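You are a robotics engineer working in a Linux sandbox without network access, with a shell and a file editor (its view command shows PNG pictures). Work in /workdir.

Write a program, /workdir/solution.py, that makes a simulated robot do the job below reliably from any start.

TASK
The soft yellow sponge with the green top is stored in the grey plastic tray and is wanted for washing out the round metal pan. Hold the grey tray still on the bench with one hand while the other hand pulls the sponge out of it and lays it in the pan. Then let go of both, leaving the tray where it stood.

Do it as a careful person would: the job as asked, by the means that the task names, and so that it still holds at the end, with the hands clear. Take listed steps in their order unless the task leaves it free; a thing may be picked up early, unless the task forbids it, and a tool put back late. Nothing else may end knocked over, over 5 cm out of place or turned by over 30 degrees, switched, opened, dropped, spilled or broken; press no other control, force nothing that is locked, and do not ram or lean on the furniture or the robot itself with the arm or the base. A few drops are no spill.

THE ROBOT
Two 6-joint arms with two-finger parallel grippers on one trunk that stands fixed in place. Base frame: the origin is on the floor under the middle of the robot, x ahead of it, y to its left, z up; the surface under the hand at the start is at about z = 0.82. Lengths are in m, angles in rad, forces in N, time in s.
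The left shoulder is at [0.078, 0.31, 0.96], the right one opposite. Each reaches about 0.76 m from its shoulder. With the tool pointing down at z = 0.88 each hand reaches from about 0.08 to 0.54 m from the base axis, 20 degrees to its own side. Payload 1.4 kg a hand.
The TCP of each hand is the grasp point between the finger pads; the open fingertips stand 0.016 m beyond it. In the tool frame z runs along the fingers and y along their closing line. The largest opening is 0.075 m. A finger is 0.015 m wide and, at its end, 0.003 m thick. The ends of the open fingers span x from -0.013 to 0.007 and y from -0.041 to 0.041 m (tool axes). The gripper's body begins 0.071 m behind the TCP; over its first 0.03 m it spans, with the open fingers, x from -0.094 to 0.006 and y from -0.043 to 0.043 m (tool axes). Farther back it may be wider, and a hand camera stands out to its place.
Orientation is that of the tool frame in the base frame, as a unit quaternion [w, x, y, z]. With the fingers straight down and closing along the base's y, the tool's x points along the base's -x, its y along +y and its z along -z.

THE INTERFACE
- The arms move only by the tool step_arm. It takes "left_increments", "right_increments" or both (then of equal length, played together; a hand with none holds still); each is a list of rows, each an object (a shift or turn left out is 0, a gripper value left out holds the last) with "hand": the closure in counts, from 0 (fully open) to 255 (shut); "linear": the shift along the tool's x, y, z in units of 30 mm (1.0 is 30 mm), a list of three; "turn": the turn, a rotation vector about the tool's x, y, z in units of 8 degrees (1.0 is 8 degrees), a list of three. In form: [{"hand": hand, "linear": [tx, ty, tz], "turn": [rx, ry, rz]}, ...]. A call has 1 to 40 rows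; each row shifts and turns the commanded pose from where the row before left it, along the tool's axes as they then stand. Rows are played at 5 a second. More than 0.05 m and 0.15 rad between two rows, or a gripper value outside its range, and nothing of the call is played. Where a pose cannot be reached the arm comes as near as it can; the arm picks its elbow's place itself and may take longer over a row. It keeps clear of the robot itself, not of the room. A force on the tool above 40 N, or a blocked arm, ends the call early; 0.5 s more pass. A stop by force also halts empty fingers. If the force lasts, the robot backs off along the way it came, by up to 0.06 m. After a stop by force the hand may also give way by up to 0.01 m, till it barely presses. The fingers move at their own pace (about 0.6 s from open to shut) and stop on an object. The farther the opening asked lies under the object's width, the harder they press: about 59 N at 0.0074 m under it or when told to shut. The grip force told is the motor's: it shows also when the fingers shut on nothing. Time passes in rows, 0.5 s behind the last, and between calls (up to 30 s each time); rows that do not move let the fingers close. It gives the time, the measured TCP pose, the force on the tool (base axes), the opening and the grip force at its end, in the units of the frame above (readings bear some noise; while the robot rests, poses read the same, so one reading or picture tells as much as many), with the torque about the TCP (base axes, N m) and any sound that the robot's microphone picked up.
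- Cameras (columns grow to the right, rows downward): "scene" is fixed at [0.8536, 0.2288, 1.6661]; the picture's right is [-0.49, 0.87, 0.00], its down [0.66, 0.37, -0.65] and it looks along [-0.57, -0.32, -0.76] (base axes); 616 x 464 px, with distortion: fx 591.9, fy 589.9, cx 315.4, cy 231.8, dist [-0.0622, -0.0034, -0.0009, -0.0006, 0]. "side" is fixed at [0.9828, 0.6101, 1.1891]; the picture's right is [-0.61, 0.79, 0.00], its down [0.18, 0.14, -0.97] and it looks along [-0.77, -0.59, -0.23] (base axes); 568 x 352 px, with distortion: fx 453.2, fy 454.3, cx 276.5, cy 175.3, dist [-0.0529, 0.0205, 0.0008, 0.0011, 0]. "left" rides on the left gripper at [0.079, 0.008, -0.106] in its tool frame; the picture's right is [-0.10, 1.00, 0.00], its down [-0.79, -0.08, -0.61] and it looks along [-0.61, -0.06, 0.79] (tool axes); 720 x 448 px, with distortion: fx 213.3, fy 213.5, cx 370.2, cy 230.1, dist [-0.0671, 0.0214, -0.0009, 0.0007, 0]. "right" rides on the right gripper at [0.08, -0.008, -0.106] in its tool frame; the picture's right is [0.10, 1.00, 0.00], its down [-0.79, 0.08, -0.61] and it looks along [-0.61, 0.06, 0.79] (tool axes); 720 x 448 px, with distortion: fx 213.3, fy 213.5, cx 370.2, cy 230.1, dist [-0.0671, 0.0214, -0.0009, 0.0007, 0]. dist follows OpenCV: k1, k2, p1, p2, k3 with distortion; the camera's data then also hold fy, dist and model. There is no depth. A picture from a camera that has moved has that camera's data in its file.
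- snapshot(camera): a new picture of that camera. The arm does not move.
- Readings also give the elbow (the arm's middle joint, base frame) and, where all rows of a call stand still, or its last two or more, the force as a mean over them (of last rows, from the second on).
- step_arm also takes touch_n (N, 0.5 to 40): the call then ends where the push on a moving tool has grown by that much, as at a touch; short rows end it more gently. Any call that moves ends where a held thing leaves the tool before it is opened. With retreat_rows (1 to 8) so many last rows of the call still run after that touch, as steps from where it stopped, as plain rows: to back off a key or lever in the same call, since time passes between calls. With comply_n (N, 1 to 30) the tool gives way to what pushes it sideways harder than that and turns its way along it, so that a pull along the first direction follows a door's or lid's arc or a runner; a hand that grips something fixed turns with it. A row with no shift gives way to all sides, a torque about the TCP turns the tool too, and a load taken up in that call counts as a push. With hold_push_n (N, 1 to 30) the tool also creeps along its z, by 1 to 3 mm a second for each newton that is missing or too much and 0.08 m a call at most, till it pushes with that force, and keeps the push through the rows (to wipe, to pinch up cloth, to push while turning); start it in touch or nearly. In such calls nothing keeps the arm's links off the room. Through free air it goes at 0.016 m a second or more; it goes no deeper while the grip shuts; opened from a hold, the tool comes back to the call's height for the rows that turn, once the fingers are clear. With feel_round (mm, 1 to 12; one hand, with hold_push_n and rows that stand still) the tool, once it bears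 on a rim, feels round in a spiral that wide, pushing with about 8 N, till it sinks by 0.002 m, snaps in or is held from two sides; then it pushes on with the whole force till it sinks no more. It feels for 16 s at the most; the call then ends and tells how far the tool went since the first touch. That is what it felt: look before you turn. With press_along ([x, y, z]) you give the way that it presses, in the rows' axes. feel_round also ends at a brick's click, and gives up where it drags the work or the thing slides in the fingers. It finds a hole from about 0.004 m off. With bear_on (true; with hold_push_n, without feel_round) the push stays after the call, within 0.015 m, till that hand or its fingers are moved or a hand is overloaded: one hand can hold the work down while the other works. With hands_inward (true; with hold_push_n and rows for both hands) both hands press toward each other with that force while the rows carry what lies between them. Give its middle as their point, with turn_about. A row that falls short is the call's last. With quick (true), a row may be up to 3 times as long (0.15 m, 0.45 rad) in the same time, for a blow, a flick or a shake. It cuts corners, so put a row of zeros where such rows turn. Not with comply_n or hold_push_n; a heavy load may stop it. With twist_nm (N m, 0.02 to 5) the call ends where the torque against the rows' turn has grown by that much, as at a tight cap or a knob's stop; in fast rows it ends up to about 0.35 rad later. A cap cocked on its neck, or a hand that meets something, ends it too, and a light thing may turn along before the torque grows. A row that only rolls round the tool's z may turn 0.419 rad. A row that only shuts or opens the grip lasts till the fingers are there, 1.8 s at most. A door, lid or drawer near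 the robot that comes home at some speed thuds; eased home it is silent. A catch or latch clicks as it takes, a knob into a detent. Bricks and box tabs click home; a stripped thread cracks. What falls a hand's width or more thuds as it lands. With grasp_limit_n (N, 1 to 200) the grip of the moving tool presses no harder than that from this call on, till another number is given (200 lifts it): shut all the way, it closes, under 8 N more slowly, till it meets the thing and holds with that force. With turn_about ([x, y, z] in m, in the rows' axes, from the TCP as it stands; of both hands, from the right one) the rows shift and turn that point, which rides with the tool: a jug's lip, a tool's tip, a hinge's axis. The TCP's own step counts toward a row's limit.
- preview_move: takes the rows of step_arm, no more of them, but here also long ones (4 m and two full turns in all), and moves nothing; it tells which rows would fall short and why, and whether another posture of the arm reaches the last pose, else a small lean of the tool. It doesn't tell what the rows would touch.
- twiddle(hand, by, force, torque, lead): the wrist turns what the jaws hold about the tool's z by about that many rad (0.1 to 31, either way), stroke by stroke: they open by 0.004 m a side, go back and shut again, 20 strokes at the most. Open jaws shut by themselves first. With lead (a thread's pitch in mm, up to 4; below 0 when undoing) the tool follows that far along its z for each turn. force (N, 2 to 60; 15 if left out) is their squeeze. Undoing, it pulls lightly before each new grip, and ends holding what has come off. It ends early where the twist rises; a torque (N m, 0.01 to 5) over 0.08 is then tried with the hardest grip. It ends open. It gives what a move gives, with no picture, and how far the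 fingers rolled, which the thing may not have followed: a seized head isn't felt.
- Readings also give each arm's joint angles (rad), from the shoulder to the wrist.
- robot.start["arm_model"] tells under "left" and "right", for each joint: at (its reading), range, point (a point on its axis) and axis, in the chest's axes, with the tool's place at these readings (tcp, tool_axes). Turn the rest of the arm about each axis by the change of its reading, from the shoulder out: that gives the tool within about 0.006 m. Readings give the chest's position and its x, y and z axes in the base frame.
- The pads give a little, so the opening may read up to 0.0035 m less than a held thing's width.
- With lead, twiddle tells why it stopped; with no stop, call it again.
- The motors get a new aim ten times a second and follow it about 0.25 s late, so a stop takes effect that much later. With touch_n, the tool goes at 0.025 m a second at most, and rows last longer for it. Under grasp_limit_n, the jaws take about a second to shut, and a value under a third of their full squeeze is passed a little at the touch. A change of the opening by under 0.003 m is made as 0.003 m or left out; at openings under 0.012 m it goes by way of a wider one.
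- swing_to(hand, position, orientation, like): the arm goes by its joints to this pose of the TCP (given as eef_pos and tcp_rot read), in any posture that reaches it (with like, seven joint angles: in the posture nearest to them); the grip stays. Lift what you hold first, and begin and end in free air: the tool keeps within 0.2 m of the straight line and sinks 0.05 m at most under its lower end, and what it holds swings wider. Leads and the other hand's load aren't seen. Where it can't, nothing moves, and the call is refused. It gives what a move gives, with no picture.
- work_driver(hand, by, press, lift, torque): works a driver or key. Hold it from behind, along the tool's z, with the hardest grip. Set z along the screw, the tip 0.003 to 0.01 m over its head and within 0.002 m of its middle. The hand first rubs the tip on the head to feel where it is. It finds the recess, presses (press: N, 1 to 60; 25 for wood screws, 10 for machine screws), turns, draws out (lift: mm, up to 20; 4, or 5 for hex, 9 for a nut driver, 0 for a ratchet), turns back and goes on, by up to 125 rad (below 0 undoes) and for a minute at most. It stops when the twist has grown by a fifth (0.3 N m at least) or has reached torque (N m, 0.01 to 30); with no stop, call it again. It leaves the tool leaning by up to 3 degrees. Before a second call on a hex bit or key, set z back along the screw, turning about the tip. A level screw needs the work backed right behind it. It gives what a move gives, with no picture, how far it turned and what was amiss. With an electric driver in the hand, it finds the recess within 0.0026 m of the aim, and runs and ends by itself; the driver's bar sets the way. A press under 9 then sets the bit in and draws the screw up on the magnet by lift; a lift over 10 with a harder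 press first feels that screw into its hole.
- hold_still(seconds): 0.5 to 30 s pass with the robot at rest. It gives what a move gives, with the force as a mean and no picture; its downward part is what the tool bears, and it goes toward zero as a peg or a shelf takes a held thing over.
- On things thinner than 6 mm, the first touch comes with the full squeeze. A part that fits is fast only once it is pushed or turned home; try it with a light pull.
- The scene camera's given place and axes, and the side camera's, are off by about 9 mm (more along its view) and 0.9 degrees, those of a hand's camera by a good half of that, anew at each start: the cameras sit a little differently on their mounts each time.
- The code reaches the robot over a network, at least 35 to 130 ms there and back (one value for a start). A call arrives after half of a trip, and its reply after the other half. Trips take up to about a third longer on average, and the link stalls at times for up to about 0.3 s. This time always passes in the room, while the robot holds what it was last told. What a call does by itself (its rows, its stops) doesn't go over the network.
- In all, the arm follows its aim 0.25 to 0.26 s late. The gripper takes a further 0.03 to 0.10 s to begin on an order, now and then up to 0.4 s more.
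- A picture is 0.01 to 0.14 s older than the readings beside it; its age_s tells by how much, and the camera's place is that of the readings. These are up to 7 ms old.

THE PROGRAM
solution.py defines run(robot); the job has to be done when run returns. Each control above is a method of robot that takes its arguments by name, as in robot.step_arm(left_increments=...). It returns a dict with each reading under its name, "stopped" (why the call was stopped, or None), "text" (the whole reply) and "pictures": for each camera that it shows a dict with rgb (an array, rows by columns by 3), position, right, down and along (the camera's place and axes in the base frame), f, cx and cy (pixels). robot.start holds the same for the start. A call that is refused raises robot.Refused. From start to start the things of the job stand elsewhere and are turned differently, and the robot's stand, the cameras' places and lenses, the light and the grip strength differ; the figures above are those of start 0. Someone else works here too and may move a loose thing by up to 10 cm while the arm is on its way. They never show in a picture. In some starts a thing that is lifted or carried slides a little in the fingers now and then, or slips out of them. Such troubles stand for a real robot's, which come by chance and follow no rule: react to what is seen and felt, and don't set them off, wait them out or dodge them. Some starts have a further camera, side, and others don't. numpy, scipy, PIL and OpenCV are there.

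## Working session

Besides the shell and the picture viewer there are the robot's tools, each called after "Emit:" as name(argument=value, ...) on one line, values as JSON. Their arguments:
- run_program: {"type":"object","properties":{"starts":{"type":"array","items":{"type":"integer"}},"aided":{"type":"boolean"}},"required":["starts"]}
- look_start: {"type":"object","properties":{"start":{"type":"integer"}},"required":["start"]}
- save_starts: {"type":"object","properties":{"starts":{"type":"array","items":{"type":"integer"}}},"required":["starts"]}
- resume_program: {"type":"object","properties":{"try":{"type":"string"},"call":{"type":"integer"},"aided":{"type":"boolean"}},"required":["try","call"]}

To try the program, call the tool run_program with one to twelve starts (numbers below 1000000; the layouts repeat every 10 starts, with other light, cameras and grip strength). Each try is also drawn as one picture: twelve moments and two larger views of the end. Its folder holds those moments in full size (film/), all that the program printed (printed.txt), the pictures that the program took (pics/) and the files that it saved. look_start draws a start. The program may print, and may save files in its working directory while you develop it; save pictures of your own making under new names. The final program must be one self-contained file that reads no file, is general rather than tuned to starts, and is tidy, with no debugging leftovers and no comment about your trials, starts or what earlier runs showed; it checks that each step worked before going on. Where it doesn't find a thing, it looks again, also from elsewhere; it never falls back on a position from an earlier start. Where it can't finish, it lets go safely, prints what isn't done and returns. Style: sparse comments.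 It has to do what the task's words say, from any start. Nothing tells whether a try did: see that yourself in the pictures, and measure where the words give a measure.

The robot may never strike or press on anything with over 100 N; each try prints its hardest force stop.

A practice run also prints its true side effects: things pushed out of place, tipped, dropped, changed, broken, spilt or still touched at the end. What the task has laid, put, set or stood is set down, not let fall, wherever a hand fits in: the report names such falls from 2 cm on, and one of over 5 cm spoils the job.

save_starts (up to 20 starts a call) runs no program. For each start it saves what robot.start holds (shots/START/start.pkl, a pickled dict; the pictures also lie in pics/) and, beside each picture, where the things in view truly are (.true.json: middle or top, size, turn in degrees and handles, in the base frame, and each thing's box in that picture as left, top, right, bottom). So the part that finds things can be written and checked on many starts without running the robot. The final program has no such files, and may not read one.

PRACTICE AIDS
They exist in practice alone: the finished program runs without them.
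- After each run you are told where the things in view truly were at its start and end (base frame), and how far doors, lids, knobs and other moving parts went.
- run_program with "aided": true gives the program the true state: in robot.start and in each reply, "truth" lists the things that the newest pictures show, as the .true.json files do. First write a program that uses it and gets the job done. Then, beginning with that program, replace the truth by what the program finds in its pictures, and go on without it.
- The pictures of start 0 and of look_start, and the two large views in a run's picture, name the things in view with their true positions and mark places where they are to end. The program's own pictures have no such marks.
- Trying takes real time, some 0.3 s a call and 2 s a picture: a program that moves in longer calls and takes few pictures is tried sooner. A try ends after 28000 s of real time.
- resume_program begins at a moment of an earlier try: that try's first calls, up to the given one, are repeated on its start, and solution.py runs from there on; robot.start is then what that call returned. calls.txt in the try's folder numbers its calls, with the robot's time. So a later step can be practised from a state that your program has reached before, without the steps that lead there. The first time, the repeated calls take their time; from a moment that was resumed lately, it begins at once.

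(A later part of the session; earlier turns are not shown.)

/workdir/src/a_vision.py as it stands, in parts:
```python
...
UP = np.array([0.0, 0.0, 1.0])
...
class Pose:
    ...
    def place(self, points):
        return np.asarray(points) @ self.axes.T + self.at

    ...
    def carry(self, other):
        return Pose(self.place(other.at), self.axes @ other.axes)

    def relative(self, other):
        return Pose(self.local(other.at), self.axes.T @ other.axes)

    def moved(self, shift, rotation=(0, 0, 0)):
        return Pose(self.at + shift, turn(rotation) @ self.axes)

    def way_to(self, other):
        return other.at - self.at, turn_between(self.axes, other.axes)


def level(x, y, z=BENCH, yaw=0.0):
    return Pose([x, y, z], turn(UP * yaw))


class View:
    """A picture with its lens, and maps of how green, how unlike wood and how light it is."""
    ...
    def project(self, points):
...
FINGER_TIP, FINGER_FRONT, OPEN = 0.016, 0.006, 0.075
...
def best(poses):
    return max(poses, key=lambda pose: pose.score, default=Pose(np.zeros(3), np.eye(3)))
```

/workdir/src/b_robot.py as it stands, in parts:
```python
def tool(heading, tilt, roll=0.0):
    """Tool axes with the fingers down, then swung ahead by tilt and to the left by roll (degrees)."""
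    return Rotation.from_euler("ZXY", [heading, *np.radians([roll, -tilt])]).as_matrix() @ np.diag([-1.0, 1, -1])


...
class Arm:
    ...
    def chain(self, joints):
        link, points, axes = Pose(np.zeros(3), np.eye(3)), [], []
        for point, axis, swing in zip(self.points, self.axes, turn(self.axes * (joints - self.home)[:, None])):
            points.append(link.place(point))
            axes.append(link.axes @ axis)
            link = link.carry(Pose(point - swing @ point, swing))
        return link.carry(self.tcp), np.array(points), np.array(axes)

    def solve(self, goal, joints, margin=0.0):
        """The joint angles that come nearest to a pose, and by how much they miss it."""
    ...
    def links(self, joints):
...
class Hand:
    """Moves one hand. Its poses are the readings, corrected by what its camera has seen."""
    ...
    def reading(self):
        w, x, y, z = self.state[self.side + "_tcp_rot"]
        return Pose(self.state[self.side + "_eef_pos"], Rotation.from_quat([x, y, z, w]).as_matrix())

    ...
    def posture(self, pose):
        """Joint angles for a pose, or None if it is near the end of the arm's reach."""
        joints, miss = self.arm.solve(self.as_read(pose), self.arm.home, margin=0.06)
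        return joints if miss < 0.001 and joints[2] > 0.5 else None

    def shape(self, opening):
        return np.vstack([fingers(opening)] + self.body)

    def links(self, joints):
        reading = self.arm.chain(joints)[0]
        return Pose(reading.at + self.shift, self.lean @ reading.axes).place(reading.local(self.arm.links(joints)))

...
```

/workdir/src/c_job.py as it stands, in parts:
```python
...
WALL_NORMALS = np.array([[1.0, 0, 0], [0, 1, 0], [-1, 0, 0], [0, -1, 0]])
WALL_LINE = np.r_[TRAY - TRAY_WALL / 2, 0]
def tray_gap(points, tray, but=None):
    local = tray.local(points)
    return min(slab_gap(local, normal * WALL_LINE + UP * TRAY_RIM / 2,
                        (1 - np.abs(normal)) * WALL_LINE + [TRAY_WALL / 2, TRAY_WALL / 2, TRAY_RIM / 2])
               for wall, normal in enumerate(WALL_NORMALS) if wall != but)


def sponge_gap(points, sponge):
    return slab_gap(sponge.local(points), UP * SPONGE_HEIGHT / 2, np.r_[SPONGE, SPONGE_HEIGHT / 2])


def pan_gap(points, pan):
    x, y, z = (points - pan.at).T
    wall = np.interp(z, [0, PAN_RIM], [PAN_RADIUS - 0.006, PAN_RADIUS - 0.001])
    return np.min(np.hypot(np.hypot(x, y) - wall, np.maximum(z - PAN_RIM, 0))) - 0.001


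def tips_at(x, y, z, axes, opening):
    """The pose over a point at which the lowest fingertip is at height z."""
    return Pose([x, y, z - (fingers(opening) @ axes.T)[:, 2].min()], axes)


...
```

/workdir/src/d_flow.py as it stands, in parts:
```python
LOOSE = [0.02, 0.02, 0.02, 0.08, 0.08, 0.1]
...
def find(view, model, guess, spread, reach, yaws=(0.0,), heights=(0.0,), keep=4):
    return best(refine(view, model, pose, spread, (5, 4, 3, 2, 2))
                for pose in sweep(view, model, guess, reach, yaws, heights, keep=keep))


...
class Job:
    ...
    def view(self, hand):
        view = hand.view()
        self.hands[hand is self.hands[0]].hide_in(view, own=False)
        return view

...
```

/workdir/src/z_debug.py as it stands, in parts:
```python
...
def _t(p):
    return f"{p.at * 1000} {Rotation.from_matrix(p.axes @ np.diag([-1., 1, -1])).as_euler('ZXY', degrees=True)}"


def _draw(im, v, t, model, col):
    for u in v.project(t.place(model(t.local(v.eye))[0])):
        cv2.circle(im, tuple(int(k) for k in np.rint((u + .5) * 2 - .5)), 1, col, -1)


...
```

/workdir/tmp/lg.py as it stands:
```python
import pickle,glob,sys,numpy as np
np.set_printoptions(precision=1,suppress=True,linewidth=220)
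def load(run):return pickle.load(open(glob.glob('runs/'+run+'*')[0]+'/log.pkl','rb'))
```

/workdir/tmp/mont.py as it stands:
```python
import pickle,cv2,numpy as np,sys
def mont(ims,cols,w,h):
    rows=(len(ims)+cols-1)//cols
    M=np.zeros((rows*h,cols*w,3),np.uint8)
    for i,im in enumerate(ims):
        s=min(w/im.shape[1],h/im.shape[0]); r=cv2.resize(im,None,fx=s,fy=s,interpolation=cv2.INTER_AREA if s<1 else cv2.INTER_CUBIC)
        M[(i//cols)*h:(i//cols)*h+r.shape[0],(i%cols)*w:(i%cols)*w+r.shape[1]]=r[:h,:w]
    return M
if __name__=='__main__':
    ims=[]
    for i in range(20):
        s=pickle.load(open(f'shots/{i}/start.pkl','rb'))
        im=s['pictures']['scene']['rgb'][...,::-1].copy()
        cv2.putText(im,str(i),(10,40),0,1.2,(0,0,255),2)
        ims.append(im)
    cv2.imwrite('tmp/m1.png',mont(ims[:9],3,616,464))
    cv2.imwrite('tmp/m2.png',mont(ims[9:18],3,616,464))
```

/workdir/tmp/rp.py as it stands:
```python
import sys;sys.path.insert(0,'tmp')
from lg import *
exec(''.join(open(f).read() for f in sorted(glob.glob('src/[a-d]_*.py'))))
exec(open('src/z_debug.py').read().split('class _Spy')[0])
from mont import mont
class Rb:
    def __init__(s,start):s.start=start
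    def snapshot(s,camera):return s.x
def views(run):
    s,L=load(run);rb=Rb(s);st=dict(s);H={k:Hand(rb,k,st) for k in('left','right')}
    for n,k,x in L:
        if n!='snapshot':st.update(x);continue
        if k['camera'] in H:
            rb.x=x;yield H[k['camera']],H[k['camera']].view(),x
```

View /workdir/tmp/m1.png

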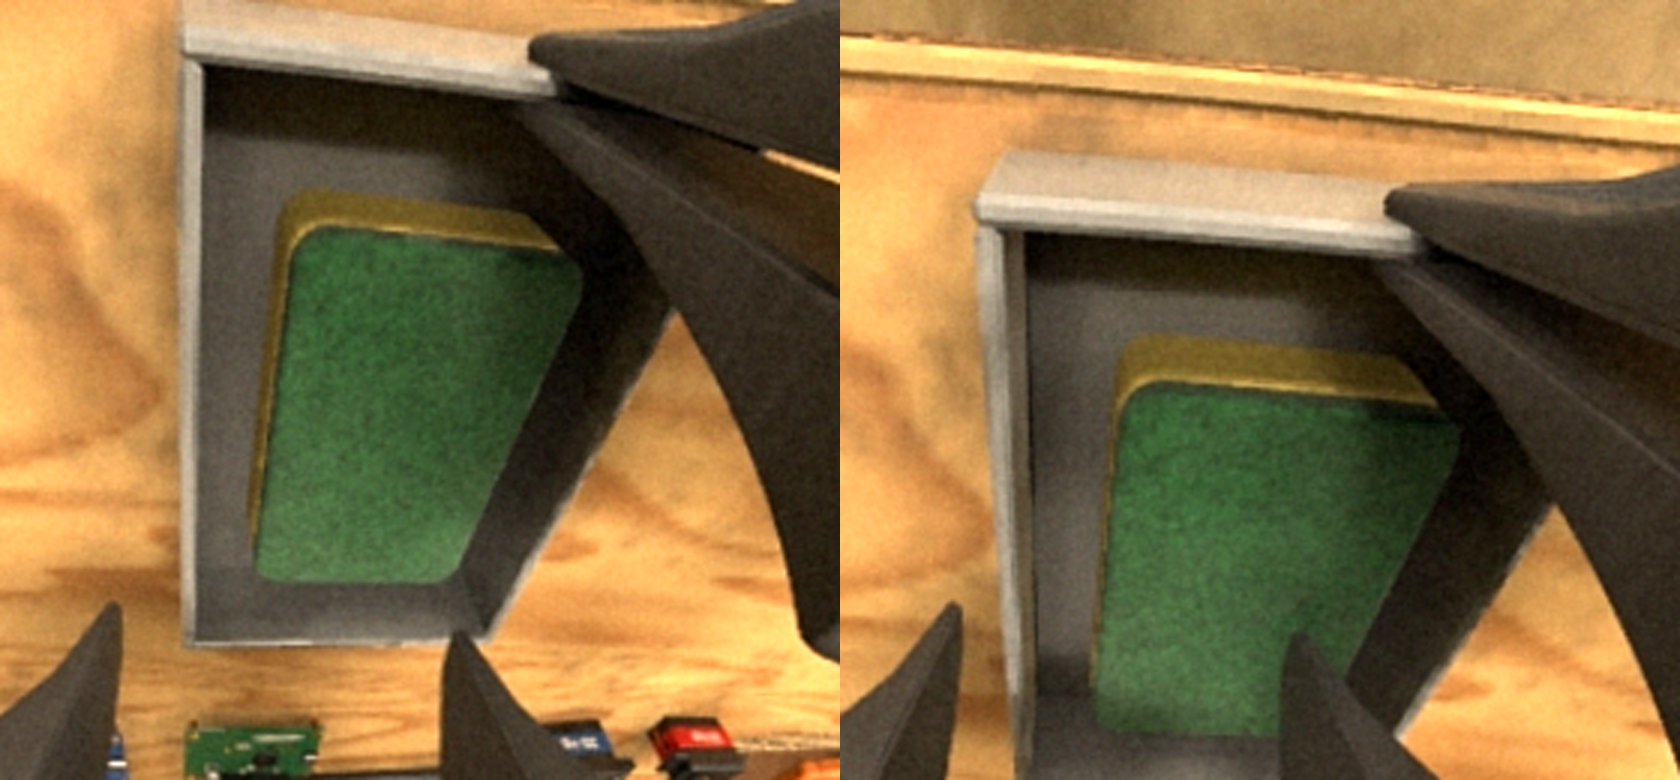

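```bash
cd /workdir; python - <<'E'
exec(open('tmp/rp.py').read())
for run,cam,tag,q,J,d,sc in pickle.load(open('tmp/err.pkl','rb')):
    if cam=='right':print(run[5:],tag,'%.2f'%sc,np.degrees(q),d[:3]*1000,np.degrees(d[3:]),'dq',np.degrees(np.linalg.solve(J,d)))
for h,v,x in views('006'):
    p=h.arm.chain(h.joints)[0];print(h.side,p.way_to(h.reading)[0]*1000,(np.array(x['pictures'][h.side]['position'])-h.reading.at)@h.reading.axes*1000)
E
cat runs/006_start0/calls.txt | cut -c1-200 | tail -8
```

```text
004_start0 R 0.98 [ 49.6  24.1  76.7  53.4 106.4  44.3] [  2.7 -21.2  -9.7] [-5.2  2.   3.1] dq [-1.8  1.  -0.4  3.2 -0.5 -5.4]
004_start0 R 0.85 [ 55.3  41.4  57.3  52.9 112.7  48.5] [  5.  -21.4 -12.8] [-5.5  1.3  2.9] dq [-1.6  0.4  1.   1.8 -0.3 -5.4]
004_start0 R 0.86 [ 55.3  41.6  61.8  48.7 112.7  48.5] [  5.2 -20.6 -12.4] [-5.9  1.5  3. ] dq [-1.5  1.3 -0.8  3.1 -0.3 -5.4]
004_start0 R 0.93 [ 54.7  39.6  67.8  46.  112.7  47.9] [  3.6 -19.9 -13.4] [-5.   2.   3.7] dq [-1.7  0.6  0.9  1.5 -1.3 -5.9]
004_start0 R 0.84 [ 55.9  43.4  58.7  49.5 113.3  49.2] [  5.9 -21.5 -12.4] [-5.9  1.3  2.8] dq [-1.6  1.  -0.2  2.7 -0.1 -5.4]
004_start0 R 0.92 [ 57.3  40.   66.7  47.5 113.7  50.4] [  5.7 -20.9 -11.9] [-6.6  1.9  3. ] dq [-1.6  2.1 -2.3  4.6 -0.2 -5.5]
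004_start0 R 0.86 [ 53.9  46.5  51.7  57.6 107.6  48.7] [  2.8 -18.9 -11. ] [-5.8  1.6  3.3] dq [-1.1  2.1 -2.4  4.4  0.2 -5.1]
004_start0 R 0.81 [ 51.6  40.7  58.9  57.1 106.7  46.6] [  1.  -19.6  -9.4] [-5.8  1.7  3.2] dq [-1.   1.6 -1.7  4.2  0.4 -4.9]
004_start0 P 0.96 [28.4 13.5 98.6 40.3 96.4 25.7] [  5.8 -11.8  -8.3] [-4.4  4.6 -0. ] dq [-1.3  5.2 -6.5  7.2  0.9 -1.9]
004_start0 P 0.96 [ 15.8   9.9 108.   34.   90.4  14.6] [-0.4 -9.8 -7.6] [-2.3  5.1  0. ] dq [-1.2  4.1 -4.8  6.2  0.2 -1.4]
004_start4 R 0.97 [ 39.9   7.1  98.4  45.9 102.3  35.6] [-12.8 -13.4  -3.7] [-2.1  2.1 -0.3] dq [-0.2 -1.4  1.5  2.9  0.3  0. ]
004_start4 R 0.94 [ 48.1  19.8  91.5  38.3 109.3  41.9] [-11.  -12.4  -6. ] [-2.9  1.6 -0.3] dq [ 0.4 -0.8  1.3  2.7  1.   0.2]
004_start4 R 0.92 [ 48.1  20.5  94.2  34.2 109.3  41.9] [-10.6 -11.8  -5.9] [-3.1  1.6 -0.4] dq [ 0.4 -0.5  0.9  3.1  1.2  0.2]
004_start4 R 0.91 [ 46.9  19.4  97.8  32.9 109.1  41. ] [-12.5 -10.   -6.3] [-3.2  1.7 -0.3] dq [ 0.8 -0.3  0.7  3.3  1.4  0.5]
004_start4 R 0.90 [ 49.   22.   92.8  34.2 109.8  42.8] [-10.3 -12.7  -6.1] [-2.8  1.4 -0.3] dq [ 0.3 -0.9  1.6  2.4  0.9  0.1]
004_start4 R 0.95 [ 50.2  19.4  97.7  34.  110.3  43.8] [-10.3 -12.3  -5.8] [-3.4  1.4 -0.5] dq [ 0.5 -0.3  0.6  3.3  1.4  0.4]
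004_start4 R 0.93 [ 46.4  24.3  87.7  42.1 104.5  41.7] [-12.5 -10.9  -3.4] [-2.8  1.5  0. ] dq [ 0.5 -0.9  1.2  2.8  1.   0.1]
004_start4 R 0.97 [ 43.3  20.   90.4  43.3 103.2  39. ] [-13.1 -12.6  -4.7] [-1.5  1.6  0.1] dq [-0.  -2.   3.2  1.  -0.1 -0.1]
004_start4 P 0.95 [27.  17.7 93.6 40.9 95.7 24.5] [-13.   -5.8  -4.4] [-2.4  3.5 -0. ] dq [ 0.3  0.6 -1.1  4.7  0.7  0.1]
004_start4 P 0.78 [ 15.1  14.9 101.6  35.2  90.   14. ] [-13.9  -3.5  -3.9] [-0.7  3.5 -0. ] dq [-0.1 -0.1 -0.1  3.7 -0.3  0.1]
004_start13 R 0.74 [ 44.3  27.4  72.3  53.3 104.2  39.7] [-32.9   7.2  15.8] [ 0.5 -4.1 -3. ] dq [ 5.1 -7.2  8.1 -2.6  5.9  6.2]
004_start13 R 0.90 [ 50.5  43.3  54.4  52.7 110.5  44.1] [ 1.1 10.2 -0.3] [ 3.1 -0.9 -2.1] dq [ 0.5 -0.5  1.7 -3.1  0.2  3.1]
004_start13 R 0.89 [ 50.6  43.3  58.   48.6 110.6  44.2] [ 1.4 12.2  0.4] [ 2.  -0.9 -2. ] dq [ 0.8  1.3 -1.8 -0.6  1.   2.9]
004_start13 R 0.85 [ 49.9  41.4  64.9  45.1 110.5  43.5] [-0.  12.1 -1. ] [ 2.9 -0.8 -1.8] dq [ 0.7  0.2  0.6 -2.5  0.1  3. ]
004_start13 R 0.85 [ 51.2  45.7  54.3  49.7 111.1  44.7] [ 2.1 11.8 -0.3] [ 2.  -1.1 -2.1] dq [ 0.8  1.3 -1.5 -0.9  1.1  2.9]
004_start13 R 0.95 [ 52.5  42.2  63.5  46.7 111.5  45.7] [ 1.3 11.1 -1.2] [ 2.6 -0.7 -2.2] dq [ 0.6  0.7 -0.4 -1.6  0.4  3.2]
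004_start13 R 0.90 [ 49.   50.9  43.7  60.4 105.6  44.6] [ 0.2 12.5 -1.9] [ 2.4 -0.9 -2.2] dq [ 0.8  0.3  0.5 -2.3  0.5  3.2]
004_start13 R 0.92 [ 46.9  44.4  52.3  58.6 104.7  42.6] [-0.2 12.  -1.8] [ 2.8 -1.  -2.2] dq [ 0.8 -0.5  2.  -3.3  0.2  3.3]
004_start13 P 1.00 [ 30.9  11.3 101.1  40.2  97.6  28.1] [ 2.2 10.9 -1.1] [ 2.3  0.1 -0. ] dq [ 0.4  0.8 -0.5 -1.2 -1.6  1.3]
004_start13 P 0.93 [ 18.2   7.  110.9  33.8  91.5  17. ] [5.5 9.2 0.1] [ 2.7 -0.3  0. ] dq [-0.   0.8 -0.5 -1.4 -2.2  1.1]
left [-0.1  0.6  0.3] [  79.4    6.9 -106.5]
right [0.1 0.3 0.3] [  79.4   -8.8 -106. ]
left [-0.1 -0.1  0.3] [  78.8    8.1 -106.2]
left [0.2 0.1 0.2] [  78.9    8.  -106. ]
left [-0.1 -0.1 -0.1] [  78.8    8.  -106.2]
left [-0.1  0.   0.1] [  78.6    8.1 -106.2]
right [-0.   0.4  0.7] [  79.6   -8.7 -105.9]
right [ 0.2 -0.1  0.7] [  79.3   -8.7 -106.2]
right [0.  0.5 0.7] [  79.3   -7.6 -102.5]
13 24.7 s snapshot
14 27.8 s step_arm
15 27.9 s snapshot
16 28.0 s snapshot
17 30.2 s step_arm
18 30.3 s snapshot
19 32.0 s step_arm
20 32.1 s snapshot
```

```bash
cd /workdir; ls runs/006_start0/film runs/006_start0/pics | head -70 | tr '\n' ' '; python - <<'E'
exec(open('tmp/rp.py').read())
s,L=load('006')
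for h,v,x in views('006'):pass
sv=View(s['pictures']['scene'])
f=sorted(glob.glob('runs/006_start0/film/*'))
print(f)
im=cv2.imread([k for k in f if 'scene' in k or True][11]);print(im.shape)
im=cv2.resize(np.clip(im*1.6,0,255).astype(np.uint8),None,fx=2,fy=2,interpolation=cv2.INTER_CUBIC)
p,P,A=h.arm.chain(h.joints)
U=sv.project(np.vstack([P,p.at]))*2
cv2.polylines(im,[U.astype(np.int32)],False,(0,0,255),2)
for u in sv.project(p.place(h.shape(.075))[::9])*2:cv2.circle(im,tuple(u.astype(int)),1,(0,255,255),-1)
cv2.imwrite('tmp/m1.png',im)
for n,k,x in L[-2:-1]:print(k)
E
```

```text
runs/006_start0/film: 00_0s.png 01_0s.png 02_0s.png 03_6s.png 04_6s.png 05_15s.png 06_15s.png 07_21s.png 08_21s.png 09_28s.png 10_28s.png 11_32s.png  runs/006_start0/pics: 000_left.json 000_left.png 000_right.json 000_right.png 000_scene.json 000_scene.png 000_side.json 000_side.png 001_scene.json 001_scene.png 005_left.json 005_left.png 006_right.json 006_right.png 010_left.json 010_left.png 013_left.json 013_left.png 016_left.json 016_left.png 019_left.json 019_left.png 020_right.json 020_right.png 022_right.json 022_right.png 024_right.json 024_right.png ['runs/006_start0/film/00_0s.png', 'runs/006_start0/film/01_0s.png', 'runs/006_start0/film/02_0s.png', 'runs/006_start0/film/03_6s.png', 'runs/006_start0/film/04_6s.png', 'runs/006_start0/film/05_15s.png', 'runs/006_start0/film/06_15s.png', 'runs/006_start0/film/07_21s.png', 'runs/006_start0/film/08_21s.png', 'runs/006_start0/film/09_28s.png', 'runs/006_start0/film/10_28s.png', 'runs/006_start0/film/11_32s.png']
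(400, 640, 3)
{'right_increments': [{'linear': [0.075793444609129, 0.2961805019692632, 0.1683134679898311], 'turn': [0.1375862968629368, 0.010229912989940177, -0.015590971956137007]}, {'linear': [0.05036328157302699, 0.276737177169876, 0.15956763620050524], 'turn': [0.09202627316984222, 0.07440387858588664, 0.02391015516102877]}, {'linear': [0.09011082351458759, 0.22158666275027555, 0.16149919150066047], 'turn': [0.028363216644025854, 0.030102663999525235, 0.036059671166985975]}, {}, {}]}
```

View /workdir/tmp/m1.png

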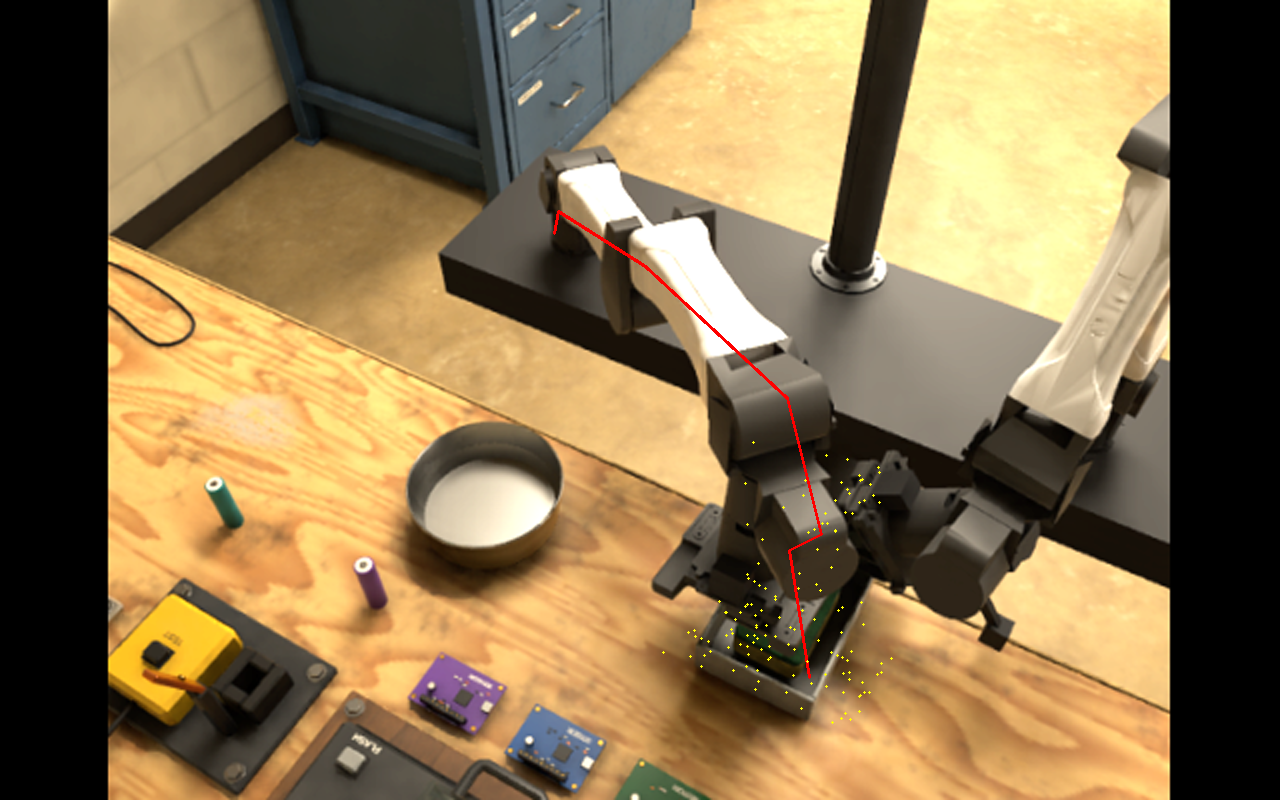

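```bash
cd /workdir; cat > solution.py <<'E'
import numpy as np,pickle
def run(robot):
    log=[]
    def rec(r):
        x=robot.snapshot(camera='right');log.append((r,x))
        print(r['clock'],r['right_eef_pos'],r['right_joint angles'],r['right_contact_force'],np.round(x['pictures']['right']['position'],4))
    rec(robot.hold_still(seconds=1));rec(robot.hold_still(seconds=2))
    for i in range(4):
        rec(robot.step_arm(right_increments=[{'linear':[-.03,-.15,-.15]},{},{},{}]))
    pickle.dump(log,open('log.pkl','wb'))
E
```

```text
(no output)
```

Emit:
resume_program(try="006_start0", call=19)

```text
start 0: the program ran to its end; ended at 42 s after 12 calls; force stops 0; side effects: tray is still touched; picture: runs/007_start0/film.png
truly, at the start (base frame, m): parts tray middle [0.392, 0.12, 0.84], turned 0.0 degrees; sponge middle [0.393, 0.12, 0.84]; soil pan middle [0.418, -0.186, 0.845], turned -18.0 degrees; battery cell middle [0.552, -0.22, 0.852], turned -70.0 degrees; circuit board middle [0.592, -0.1, 0.828], turned -89.0 degrees; red servo horn middle [0.593, 0.346, 0.863], turned to 50.0 degrees (shut -80.0, open 80.0); servo middle [0.59, 0.36, 0.838], turned -96.0 degrees; circuit board middle [0.592, 0.0, 0.828], turned -90.0 degrees; battery cell middle [0.552, -0.4, 0.852], turned -70.0 degrees; blue servo horn middle [0.587, 0.265, 0.863], turned to -40.0 degrees (shut -80.0, open 80.0); servo middle [0.59, 0.28, 0.838], turned -86.0 degrees; board programmer flash key middle [0.692, -0.125, 0.865], slid to -0.0 (shut 0.0, open 0.003); circuit board middle [0.592, 0.1, 0.828], turned -92.0 degrees; cell tester contact arm middle [0.724, -0.25, 0.935], turned to 110.0 degrees (shut 0.0, open 110.0)
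truly, at the end (base frame, m): parts tray middle [0.392, 0.12, 0.84], turned 0.0 degrees; sponge middle [0.393, 0.12, 0.84]; soil pan middle [0.418, -0.186, 0.845], turned -18.0 degrees; circuit board middle [0.592, 0.1, 0.828], turned -92.0 degrees; circuit board middle [0.592, 0.0, 0.828], turned -90.0 degrees; blue servo horn middle [0.587, 0.265, 0.863], turned to -40.0 degrees (shut -80.0, open 80.0); servo middle [0.59, 0.28, 0.838], turned -86.0 degrees; circuit board middle [0.592, -0.1, 0.828], turned -89.0 degrees; servo tester dial middle [0.7, 0.19, 0.882], turned to 0.0 degrees (shut 0.0, open 120.0); red servo horn middle [0.593, 0.346, 0.863], turned to 50.0 degrees (shut -80.0, open 80.0); board programmer safety lid middle [0.713, -0.002, 0.876], turned to -0.0 degrees (shut 0.0, open 100.0); servo middle [0.59, 0.36, 0.838], turned -96.0 degrees; battery cell middle [0.552, -0.22, 0.852], turned -70.0 degrees; board programmer flash key middle [0.692, -0.125, 0.865], slid to -0.0 (shut 0.0, open 0.003); board programmer firmware dial middle [0.742, -0.106, 0.872], turned to 0.0 degrees (shut 0.0, open 120.0)
truly, parts that move: red servo horn turns from -80 (shut) to 80 (open) degrees: 50 at the start, 50 to 50 on the way, 50 at the end; blue servo horn turns from -80 (shut) to 80 (open) degrees: -40 at the start, -40 to -40 on the way, -40 at the end; board programmer flash key slides from 0 (shut) to 3 (open) mm: -0 at the start, -0 to -0 on the way, -0 at the end; cell tester contact arm turns from 0 (shut) to 110 (open) degrees: 110 at the start, 110 to 110 on the way, 110 at the end; board programmer safety lid turns from 0 (shut) to 100 (open) degrees: -0 at the start, -0 to -0 on the way, -0 at the end; board programmer firmware dial turns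 from 0 (shut) to 120 (open) degrees: 0 at the start, 0 to 0 on the way, 0 at the end; servo tester dial turns from 0 (shut) to 120 (open) degrees: 0 at the start, 0 to 0 on the way, 0 at the end
33.6 [0.4059, 0.1259, 0.9057] [0.857, 1.121, 0.0, 0.407, 1.309, 1.681, 0.948] [-15.6, -18.0, -7.7] [0.2998 0.1115 0.9842]
36.3 [0.4059, 0.126, 0.9057] [0.857, 1.121, 0.0, 0.407, 1.309, 1.681, 0.948] [-15.6, -18.2, -7.6] [0.2998 0.1115 0.9841]
37.8 [0.4047, 0.1234, 0.9162] [0.855, 1.079, 0.0, 0.449, 1.3, 1.681, 0.948] [3.6, 3.8, 1.5] [0.2984 0.1083 0.9946]
39.4 [0.401, 0.1162, 0.9166] [0.852, 1.026, 0.0, 0.545, 1.272, 1.681, 0.944] [5.6, 6.5, 2.3] [0.2952 0.1021 0.9954]
40.9 [0.3997, 0.1119, 0.9186] [0.85, 0.993, 0.0, 0.597, 1.255, 1.681, 0.939] [5.7, 8.3, 1.5] [0.2941 0.098  0.9979]
42.4 [0.3993, 0.1064, 0.9219] [0.843, 0.958, 0.0, 0.651, 1.236, 1.681, 0.934] [5.9, 6.9, 1.8] [0.2935 0.0924 1.001 ]
```

```bash
cd /workdir; python - <<'E'
exec(open('tmp/rp.py').read())
s,L=load('006');rb=Rb(s);st=dict(s);h=Hand(rb,'right',st);ims=[]
for r,x in pickle.load(open('runs/007_start0/log.pkl','rb')):
    st.update(r);rb.x=x;v=h.view()
    W=level(.392,.12);c=[]
    for rx,ry in itertools.product((0,.1),(-.1,0)):
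        c.append(find(v,tray_model,W.moved([0,0,0],[rx,ry,0]),LOOSE,0.06,(-.1,0),np.arange(-1,6)*.012))
    t=best(c);true=W.carry(t.relative(h.pose));s,r=h.reading.way_to(true)
    print('%.2f'%t.score,_t(true),'off',s*1000,np.degrees(r),'q',np.degrees(h.joints))
    im=cv2.resize(np.clip(x['pictures']['right']['rgb'][...,::-1]*1.4,0,255).astype(np.uint8),None,fx=2,fy=2);_draw(im,v,t,tray_model,(0,0,255));ims.append(im[0:540,540:1140])
cv2.imwrite('tmp/m1.png',mont(ims,3,600,540))
E
```

```text
0.79 [402.  101.  890.2] [ -1.4   6.3 -14.6] off [ -3.9 -24.9 -15.5] [-4.2  1.   3.5] q [49.1 64.2 23.3 75.  96.3 54.3]
0.77 [402.  101.1 890. ] [ -1.3   6.3 -14.5] off [ -3.9 -24.9 -15.7] [-4.2  1.1  3.5] q [49.1 64.2 23.3 75.  96.3 54.3]
0.78 [403.3 103.1 905.6] [ -1.2   7.2 -15.3] off [ -1.4 -20.3 -10.6] [-3.7  0.6  3.6] q [49.  61.8 25.7 74.5 96.3 54.3]
0.81 [399.2  98.3 903.8] [ -1.3   5.7 -14. ] off [ -1.8 -17.9 -12.8] [-4.4  1.4  3.8] q [48.8 58.8 31.2 72.9 96.3 54.1]
0.80 [398.1  95.1 905.7] [ -1.1   5.4 -14.1] off [ -1.6 -16.8 -12.9] [-4.6  1.3  3.8] q [48.7 56.9 34.2 71.9 96.3 53.8]
0.76 [398.   90.4 909.6] [ -1.3   5.3 -14. ] off [ -1.3 -16.  -12.3] [-4.5  1.5  3.7] q [48.3 54.9 37.3 70.8 96.3 53.5]
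```

View /workdir/tmp/m1.png

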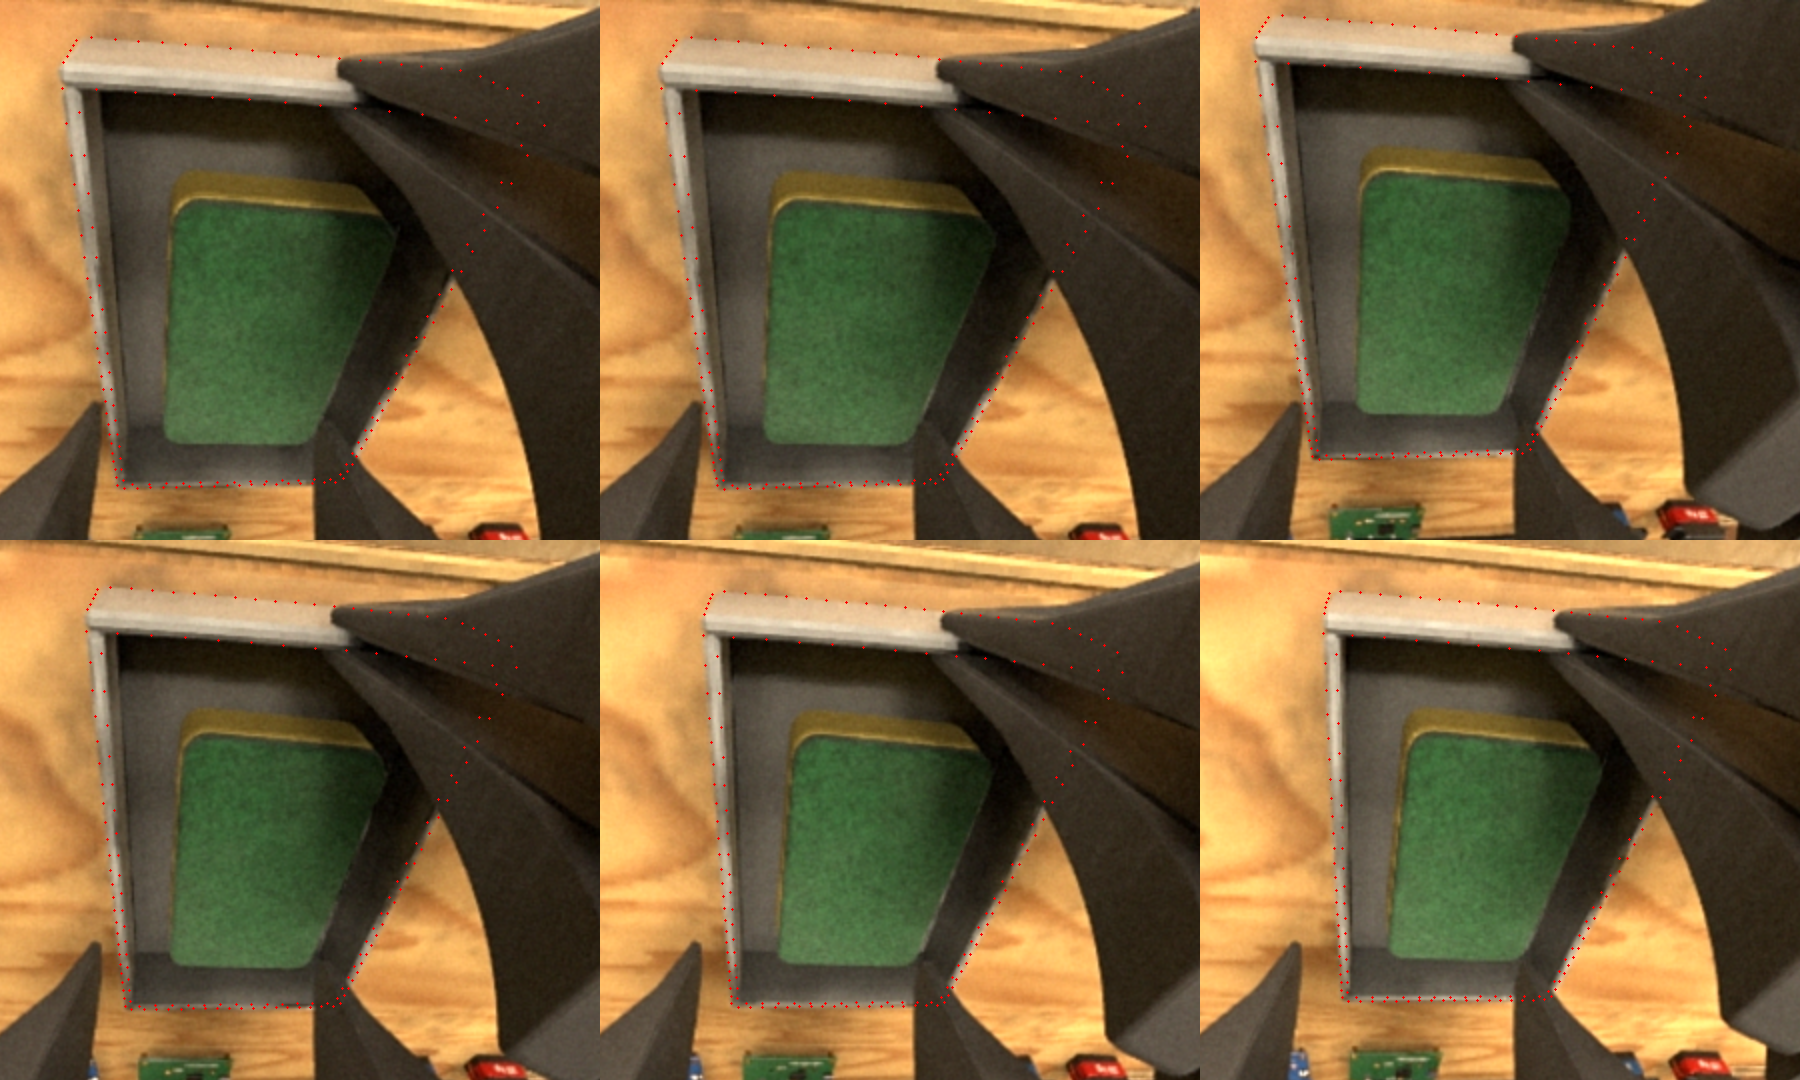

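```bash
cd /workdir; cat > tmp/p2.py <<'E'
exec(open('tmp/rp.py').read())
import json,time
def desc(o,t):return _t(t.relative(o))
for i in (0,1,3,4,9):
    s=pickle.load(open(f'shots/{i}/start.pkl','rb'));T={o['name']:np.array(o['centre']) for o in json.load(open(f'shots/{i}/pics/000_scene.true.json'))['things']}
    rb=Rb(s);L=Hand(rb,'left',s);R=Hand(rb,'right',s)
    tray=level(*T['parts tray'][:2]);sp=tray.moved(UP*.004);pan=level(*T['soil pan'][:2])
    H=[];shape=L.shape(.021)
    for (wall,normal),way,spot,tilt in itertools.product(enumerate(WALL_NORMALS),(1,-1),(-1,1),(30,45,52,57)):
        along=way*np.cross(UP,normal);point=tray.place(normal*WALL_LINE+spot*along*(WALL_LINE-0.025))
        pose=tips_at(*point[:2],.86-.015,tool(np.arctan2(*along[1::-1]),tilt),.021);P=pose.place(shape)
        gap=min(tray_gap(P,tray,but=wall),sponge_gap(P,sp)+.004,P[:,2].min()-.828)
        q=L.posture(pose)
        if gap>.002 and q is not None and q[2]>.75:H.append((pose,cKDTree(np.vstack([pose.place(L.shape(.003)),L.links(q)])),gap))
    res=[];shape=R.shape(OPEN)
    for o,tilt,roll in itertools.product((-.025,-.015,0,.015,.025),(8,15,22,29,36,43),(5,9)):
        laid=tips_at(o,0,.012,tool(0,tilt),OPEN);room=max(pan_gap(laid.place(R.shape(.07)),level(d,0,0)) for d in (0,.005))
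        pose=sp.carry(tips_at(o,0,.008,tool(0,tilt,roll),OPEN));rise=np.array([0.2,-np.tan(np.radians(roll)),1])*.035;r2=rise+[.005,-.012,.02]
        qs=[R.posture(pose.moved(r)) for r in (0*rise,rise,r2)]
        if any(q is None or q[2]<.75 for q in qs):continue
        P=pose.place(shape);g=tray_gap(P,tray)
        if g<.001 or room<.002:continue
        C=np.vstack([P,R.links(qs[0])])
        for hp,tr,hg in H:
            ds=[tr.query(C+r,distance_upper_bound=.04)[0].min() for r in(0*rise,rise,r2)]
            res.append((min(ds),f'{np.array(ds)*1000} {desc(hp,tray)} {hg*1000:.0f} | o{o} t{tilt} r{roll} gap{g*1000:.0f} room{room*1000:.0f} q3 {min(q[2] for q in qs):.2f}'))
    print(i,tray.at[:2])
    for r in sorted(res,reverse=True)[:7]:print('   ',r[1])
E
python tmp/p2.py
```

```text
0 [0.4 0.1]
    [20.2 18.6 28.3] [-73.5  28.5  38.7] [-90.   0. -57.] 5 | o0.025 t29 r9 gap3 room13 q3 0.98
    [19.2 18.6 24.8] [-73.5  28.5  38.7] [-90.   0. -57.] 5 | o0.025 t29 r5 gap4 room13 q3 0.82
    [17.2 24.  37.1] [-48.5  53.5  38.7] [ -0.   0. -57.] 5 | o0.015 t22 r9 gap4 room15 q3 0.81
    [17.5 17.2 28.6] [-73.5  28.5  38.7] [-90.   0. -57.] 5 | o0.015 t22 r9 gap4 room15 q3 0.81
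    [16.8 18.6 25.5] [-73.5  28.5  39.6] [-90.   0. -52.] 8 | o0.025 t29 r9 gap3 room13 q3 0.98
    [15.8 15.4 29.4] [-48.5  53.5  39.6] [ -0.   0. -52.] 8 | o0.015 t22 r9 gap4 room15 q3 0.81
    [14.4 16.5 29.1] [-48.5  53.5  38.7] [ -0.   0. -57.] 5 | o0.015 t29 r9 gap3 room18 q3 1.04
1 [0.5 0.1]
    [20.2 18.6 28.3] [-73.5  28.5  38.7] [-90.   0. -57.] 5 | o0.025 t29 r9 gap3 room13 q3 0.93
    [19.2 18.6 24.8] [-73.5  28.5  38.7] [-90.   0. -57.] 5 | o0.025 t29 r5 gap4 room13 q3 0.78
    [16.8 18.6 25.5] [-73.5  28.5  39.6] [-90.   0. -52.] 8 | o0.025 t29 r9 gap3 room13 q3 0.93
    [14.4 16.5 29.1] [-48.5  53.5  38.7] [ -0.   0. -57.] 5 | o0.015 t29 r9 gap3 room18 q3 1.00
    [14.3 20.4 33.3] [-48.5  53.5  38.7] [ -0.   0. -57.] 5 | o0.025 t29 r9 gap3 room13 q3 0.93
    [14.3 17.  29.8] [-48.5  53.5  39.6] [ -0.   0. -52.] 8 | o0.025 t29 r9 gap3 room13 q3 0.93
    [18.5 12.2 19. ] [-73.5  28.5  38.7] [-90.   0. -57.] 5 | o0.025 t36 r9 gap2 room15 q3 1.15
3 [0.4 0.1]
    [20.2 18.6 28.3] [-73.5  28.5  38.7] [-90.   0. -57.] 5 | o0.025 t29 r9 gap3 room13 q3 0.85
    [16.8 18.6 25.5] [-73.5  28.5  39.6] [-90.   0. -52.] 8 | o0.025 t29 r9 gap3 room13 q3 0.85
    [14.4 16.5 29.1] [-48.5  53.5  38.7] [ -0.   0. -57.] 5 | o0.015 t29 r9 gap3 room18 q3 0.92
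    [14.3 20.4 33.3] [-48.5  53.5  38.7] [ -0.   0. -57.] 5 | o0.025 t29 r9 gap3 room13 q3 0.85
    [14.3 17.  29.8] [-48.5  53.5  39.6] [ -0.   0. -52.] 8 | o0.025 t29 r9 gap3 room13 q3 0.85
    [18.5 12.2 19. ] [-73.5  28.5  38.7] [-90.   0. -57.] 5 | o0.025 t36 r9 gap2 room15 q3 1.08
    [11.5 17.2 28. ] [-48.5  53.5  38.7] [ -0.   0. -57.] 5 | o0.025 t36 r9 gap2 room15 q3 1.08
4 [0.4 0. ]
    [28.5 37.3  inf] [-73.5  28.5  38.7] [-90.   0. -57.] 5 | o0.025 t8 r9 gap4 room3 q3 1.04
    [28.1 35.6  inf] [-73.5  28.5  38.7] [-90.   0. -57.] 5 | o0.015 t8 r9 gap4 room7 q3 1.11
    [26.3 32.6  inf] [-73.5  28.5  38.7] [-90.   0. -57.] 5 | o0.025 t15 r9 gap4 room6 q3 1.24
    [24.6 27.1 37.6] [-73.5  28.5  38.7] [-90.   0. -57.] 5 | o0.025 t22 r9 gap4 room9 q3 1.40
    [23.  26.1 36.6] [-73.5  28.5  38.7] [-90.   0. -57.] 5 | o0.015 t15 r9 gap4 room12 q3 1.29
    [20.6 28.3  inf] [-73.5  28.5  38.7] [-90.   0. -57.] 5 | o0.025 t8 r5 gap4 room3 q3 0.93
    [20.6 24.4 29.1] [-48.5  53.5  38.7] [ -0.   0. -57.] 5 | o0.025 t8 r9 gap4 room3 q3 1.04
9 [0.4 0.1]
    [24.6 27.1 37.6] [-73.5  28.5  38.7] [-90.   0. -57.] 5 | o0.025 t22 r9 gap4 room9 q3 0.88
    [20.2 18.6 28.3] [-73.5  28.5  38.7] [-90.   0. -57.] 5 | o0.025 t29 r9 gap3 room13 q3 1.11
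    [19.2 18.6 24.8] [-73.5  28.5  38.7] [-90.   0. -57.] 5 | o0.025 t29 r5 gap4 room13 q3 1.00
    [17.2 24.  32.8] [-48.5  53.5  38.7] [ -0.   0. -57.] 5 | o0.015 t22 r9 gap4 room15 q3 0.96
    [17.5 17.2 28.6] [-73.5  28.5  38.7] [-90.   0. -57.] 5 | o0.015 t22 r9 gap4 room15 q3 0.96
    [17.1 21.2 32.6] [-73.5  28.5  39.6] [-90.   0. -52.] 8 | o0.025 t22 r9 gap4 room9 q3 0.88
    [16.8 18.6 25.5] [-73.5  28.5  39.6] [-90.   0. -52.] 8 | o0.025 t29 r9 gap3 room13 q3 1.11
```

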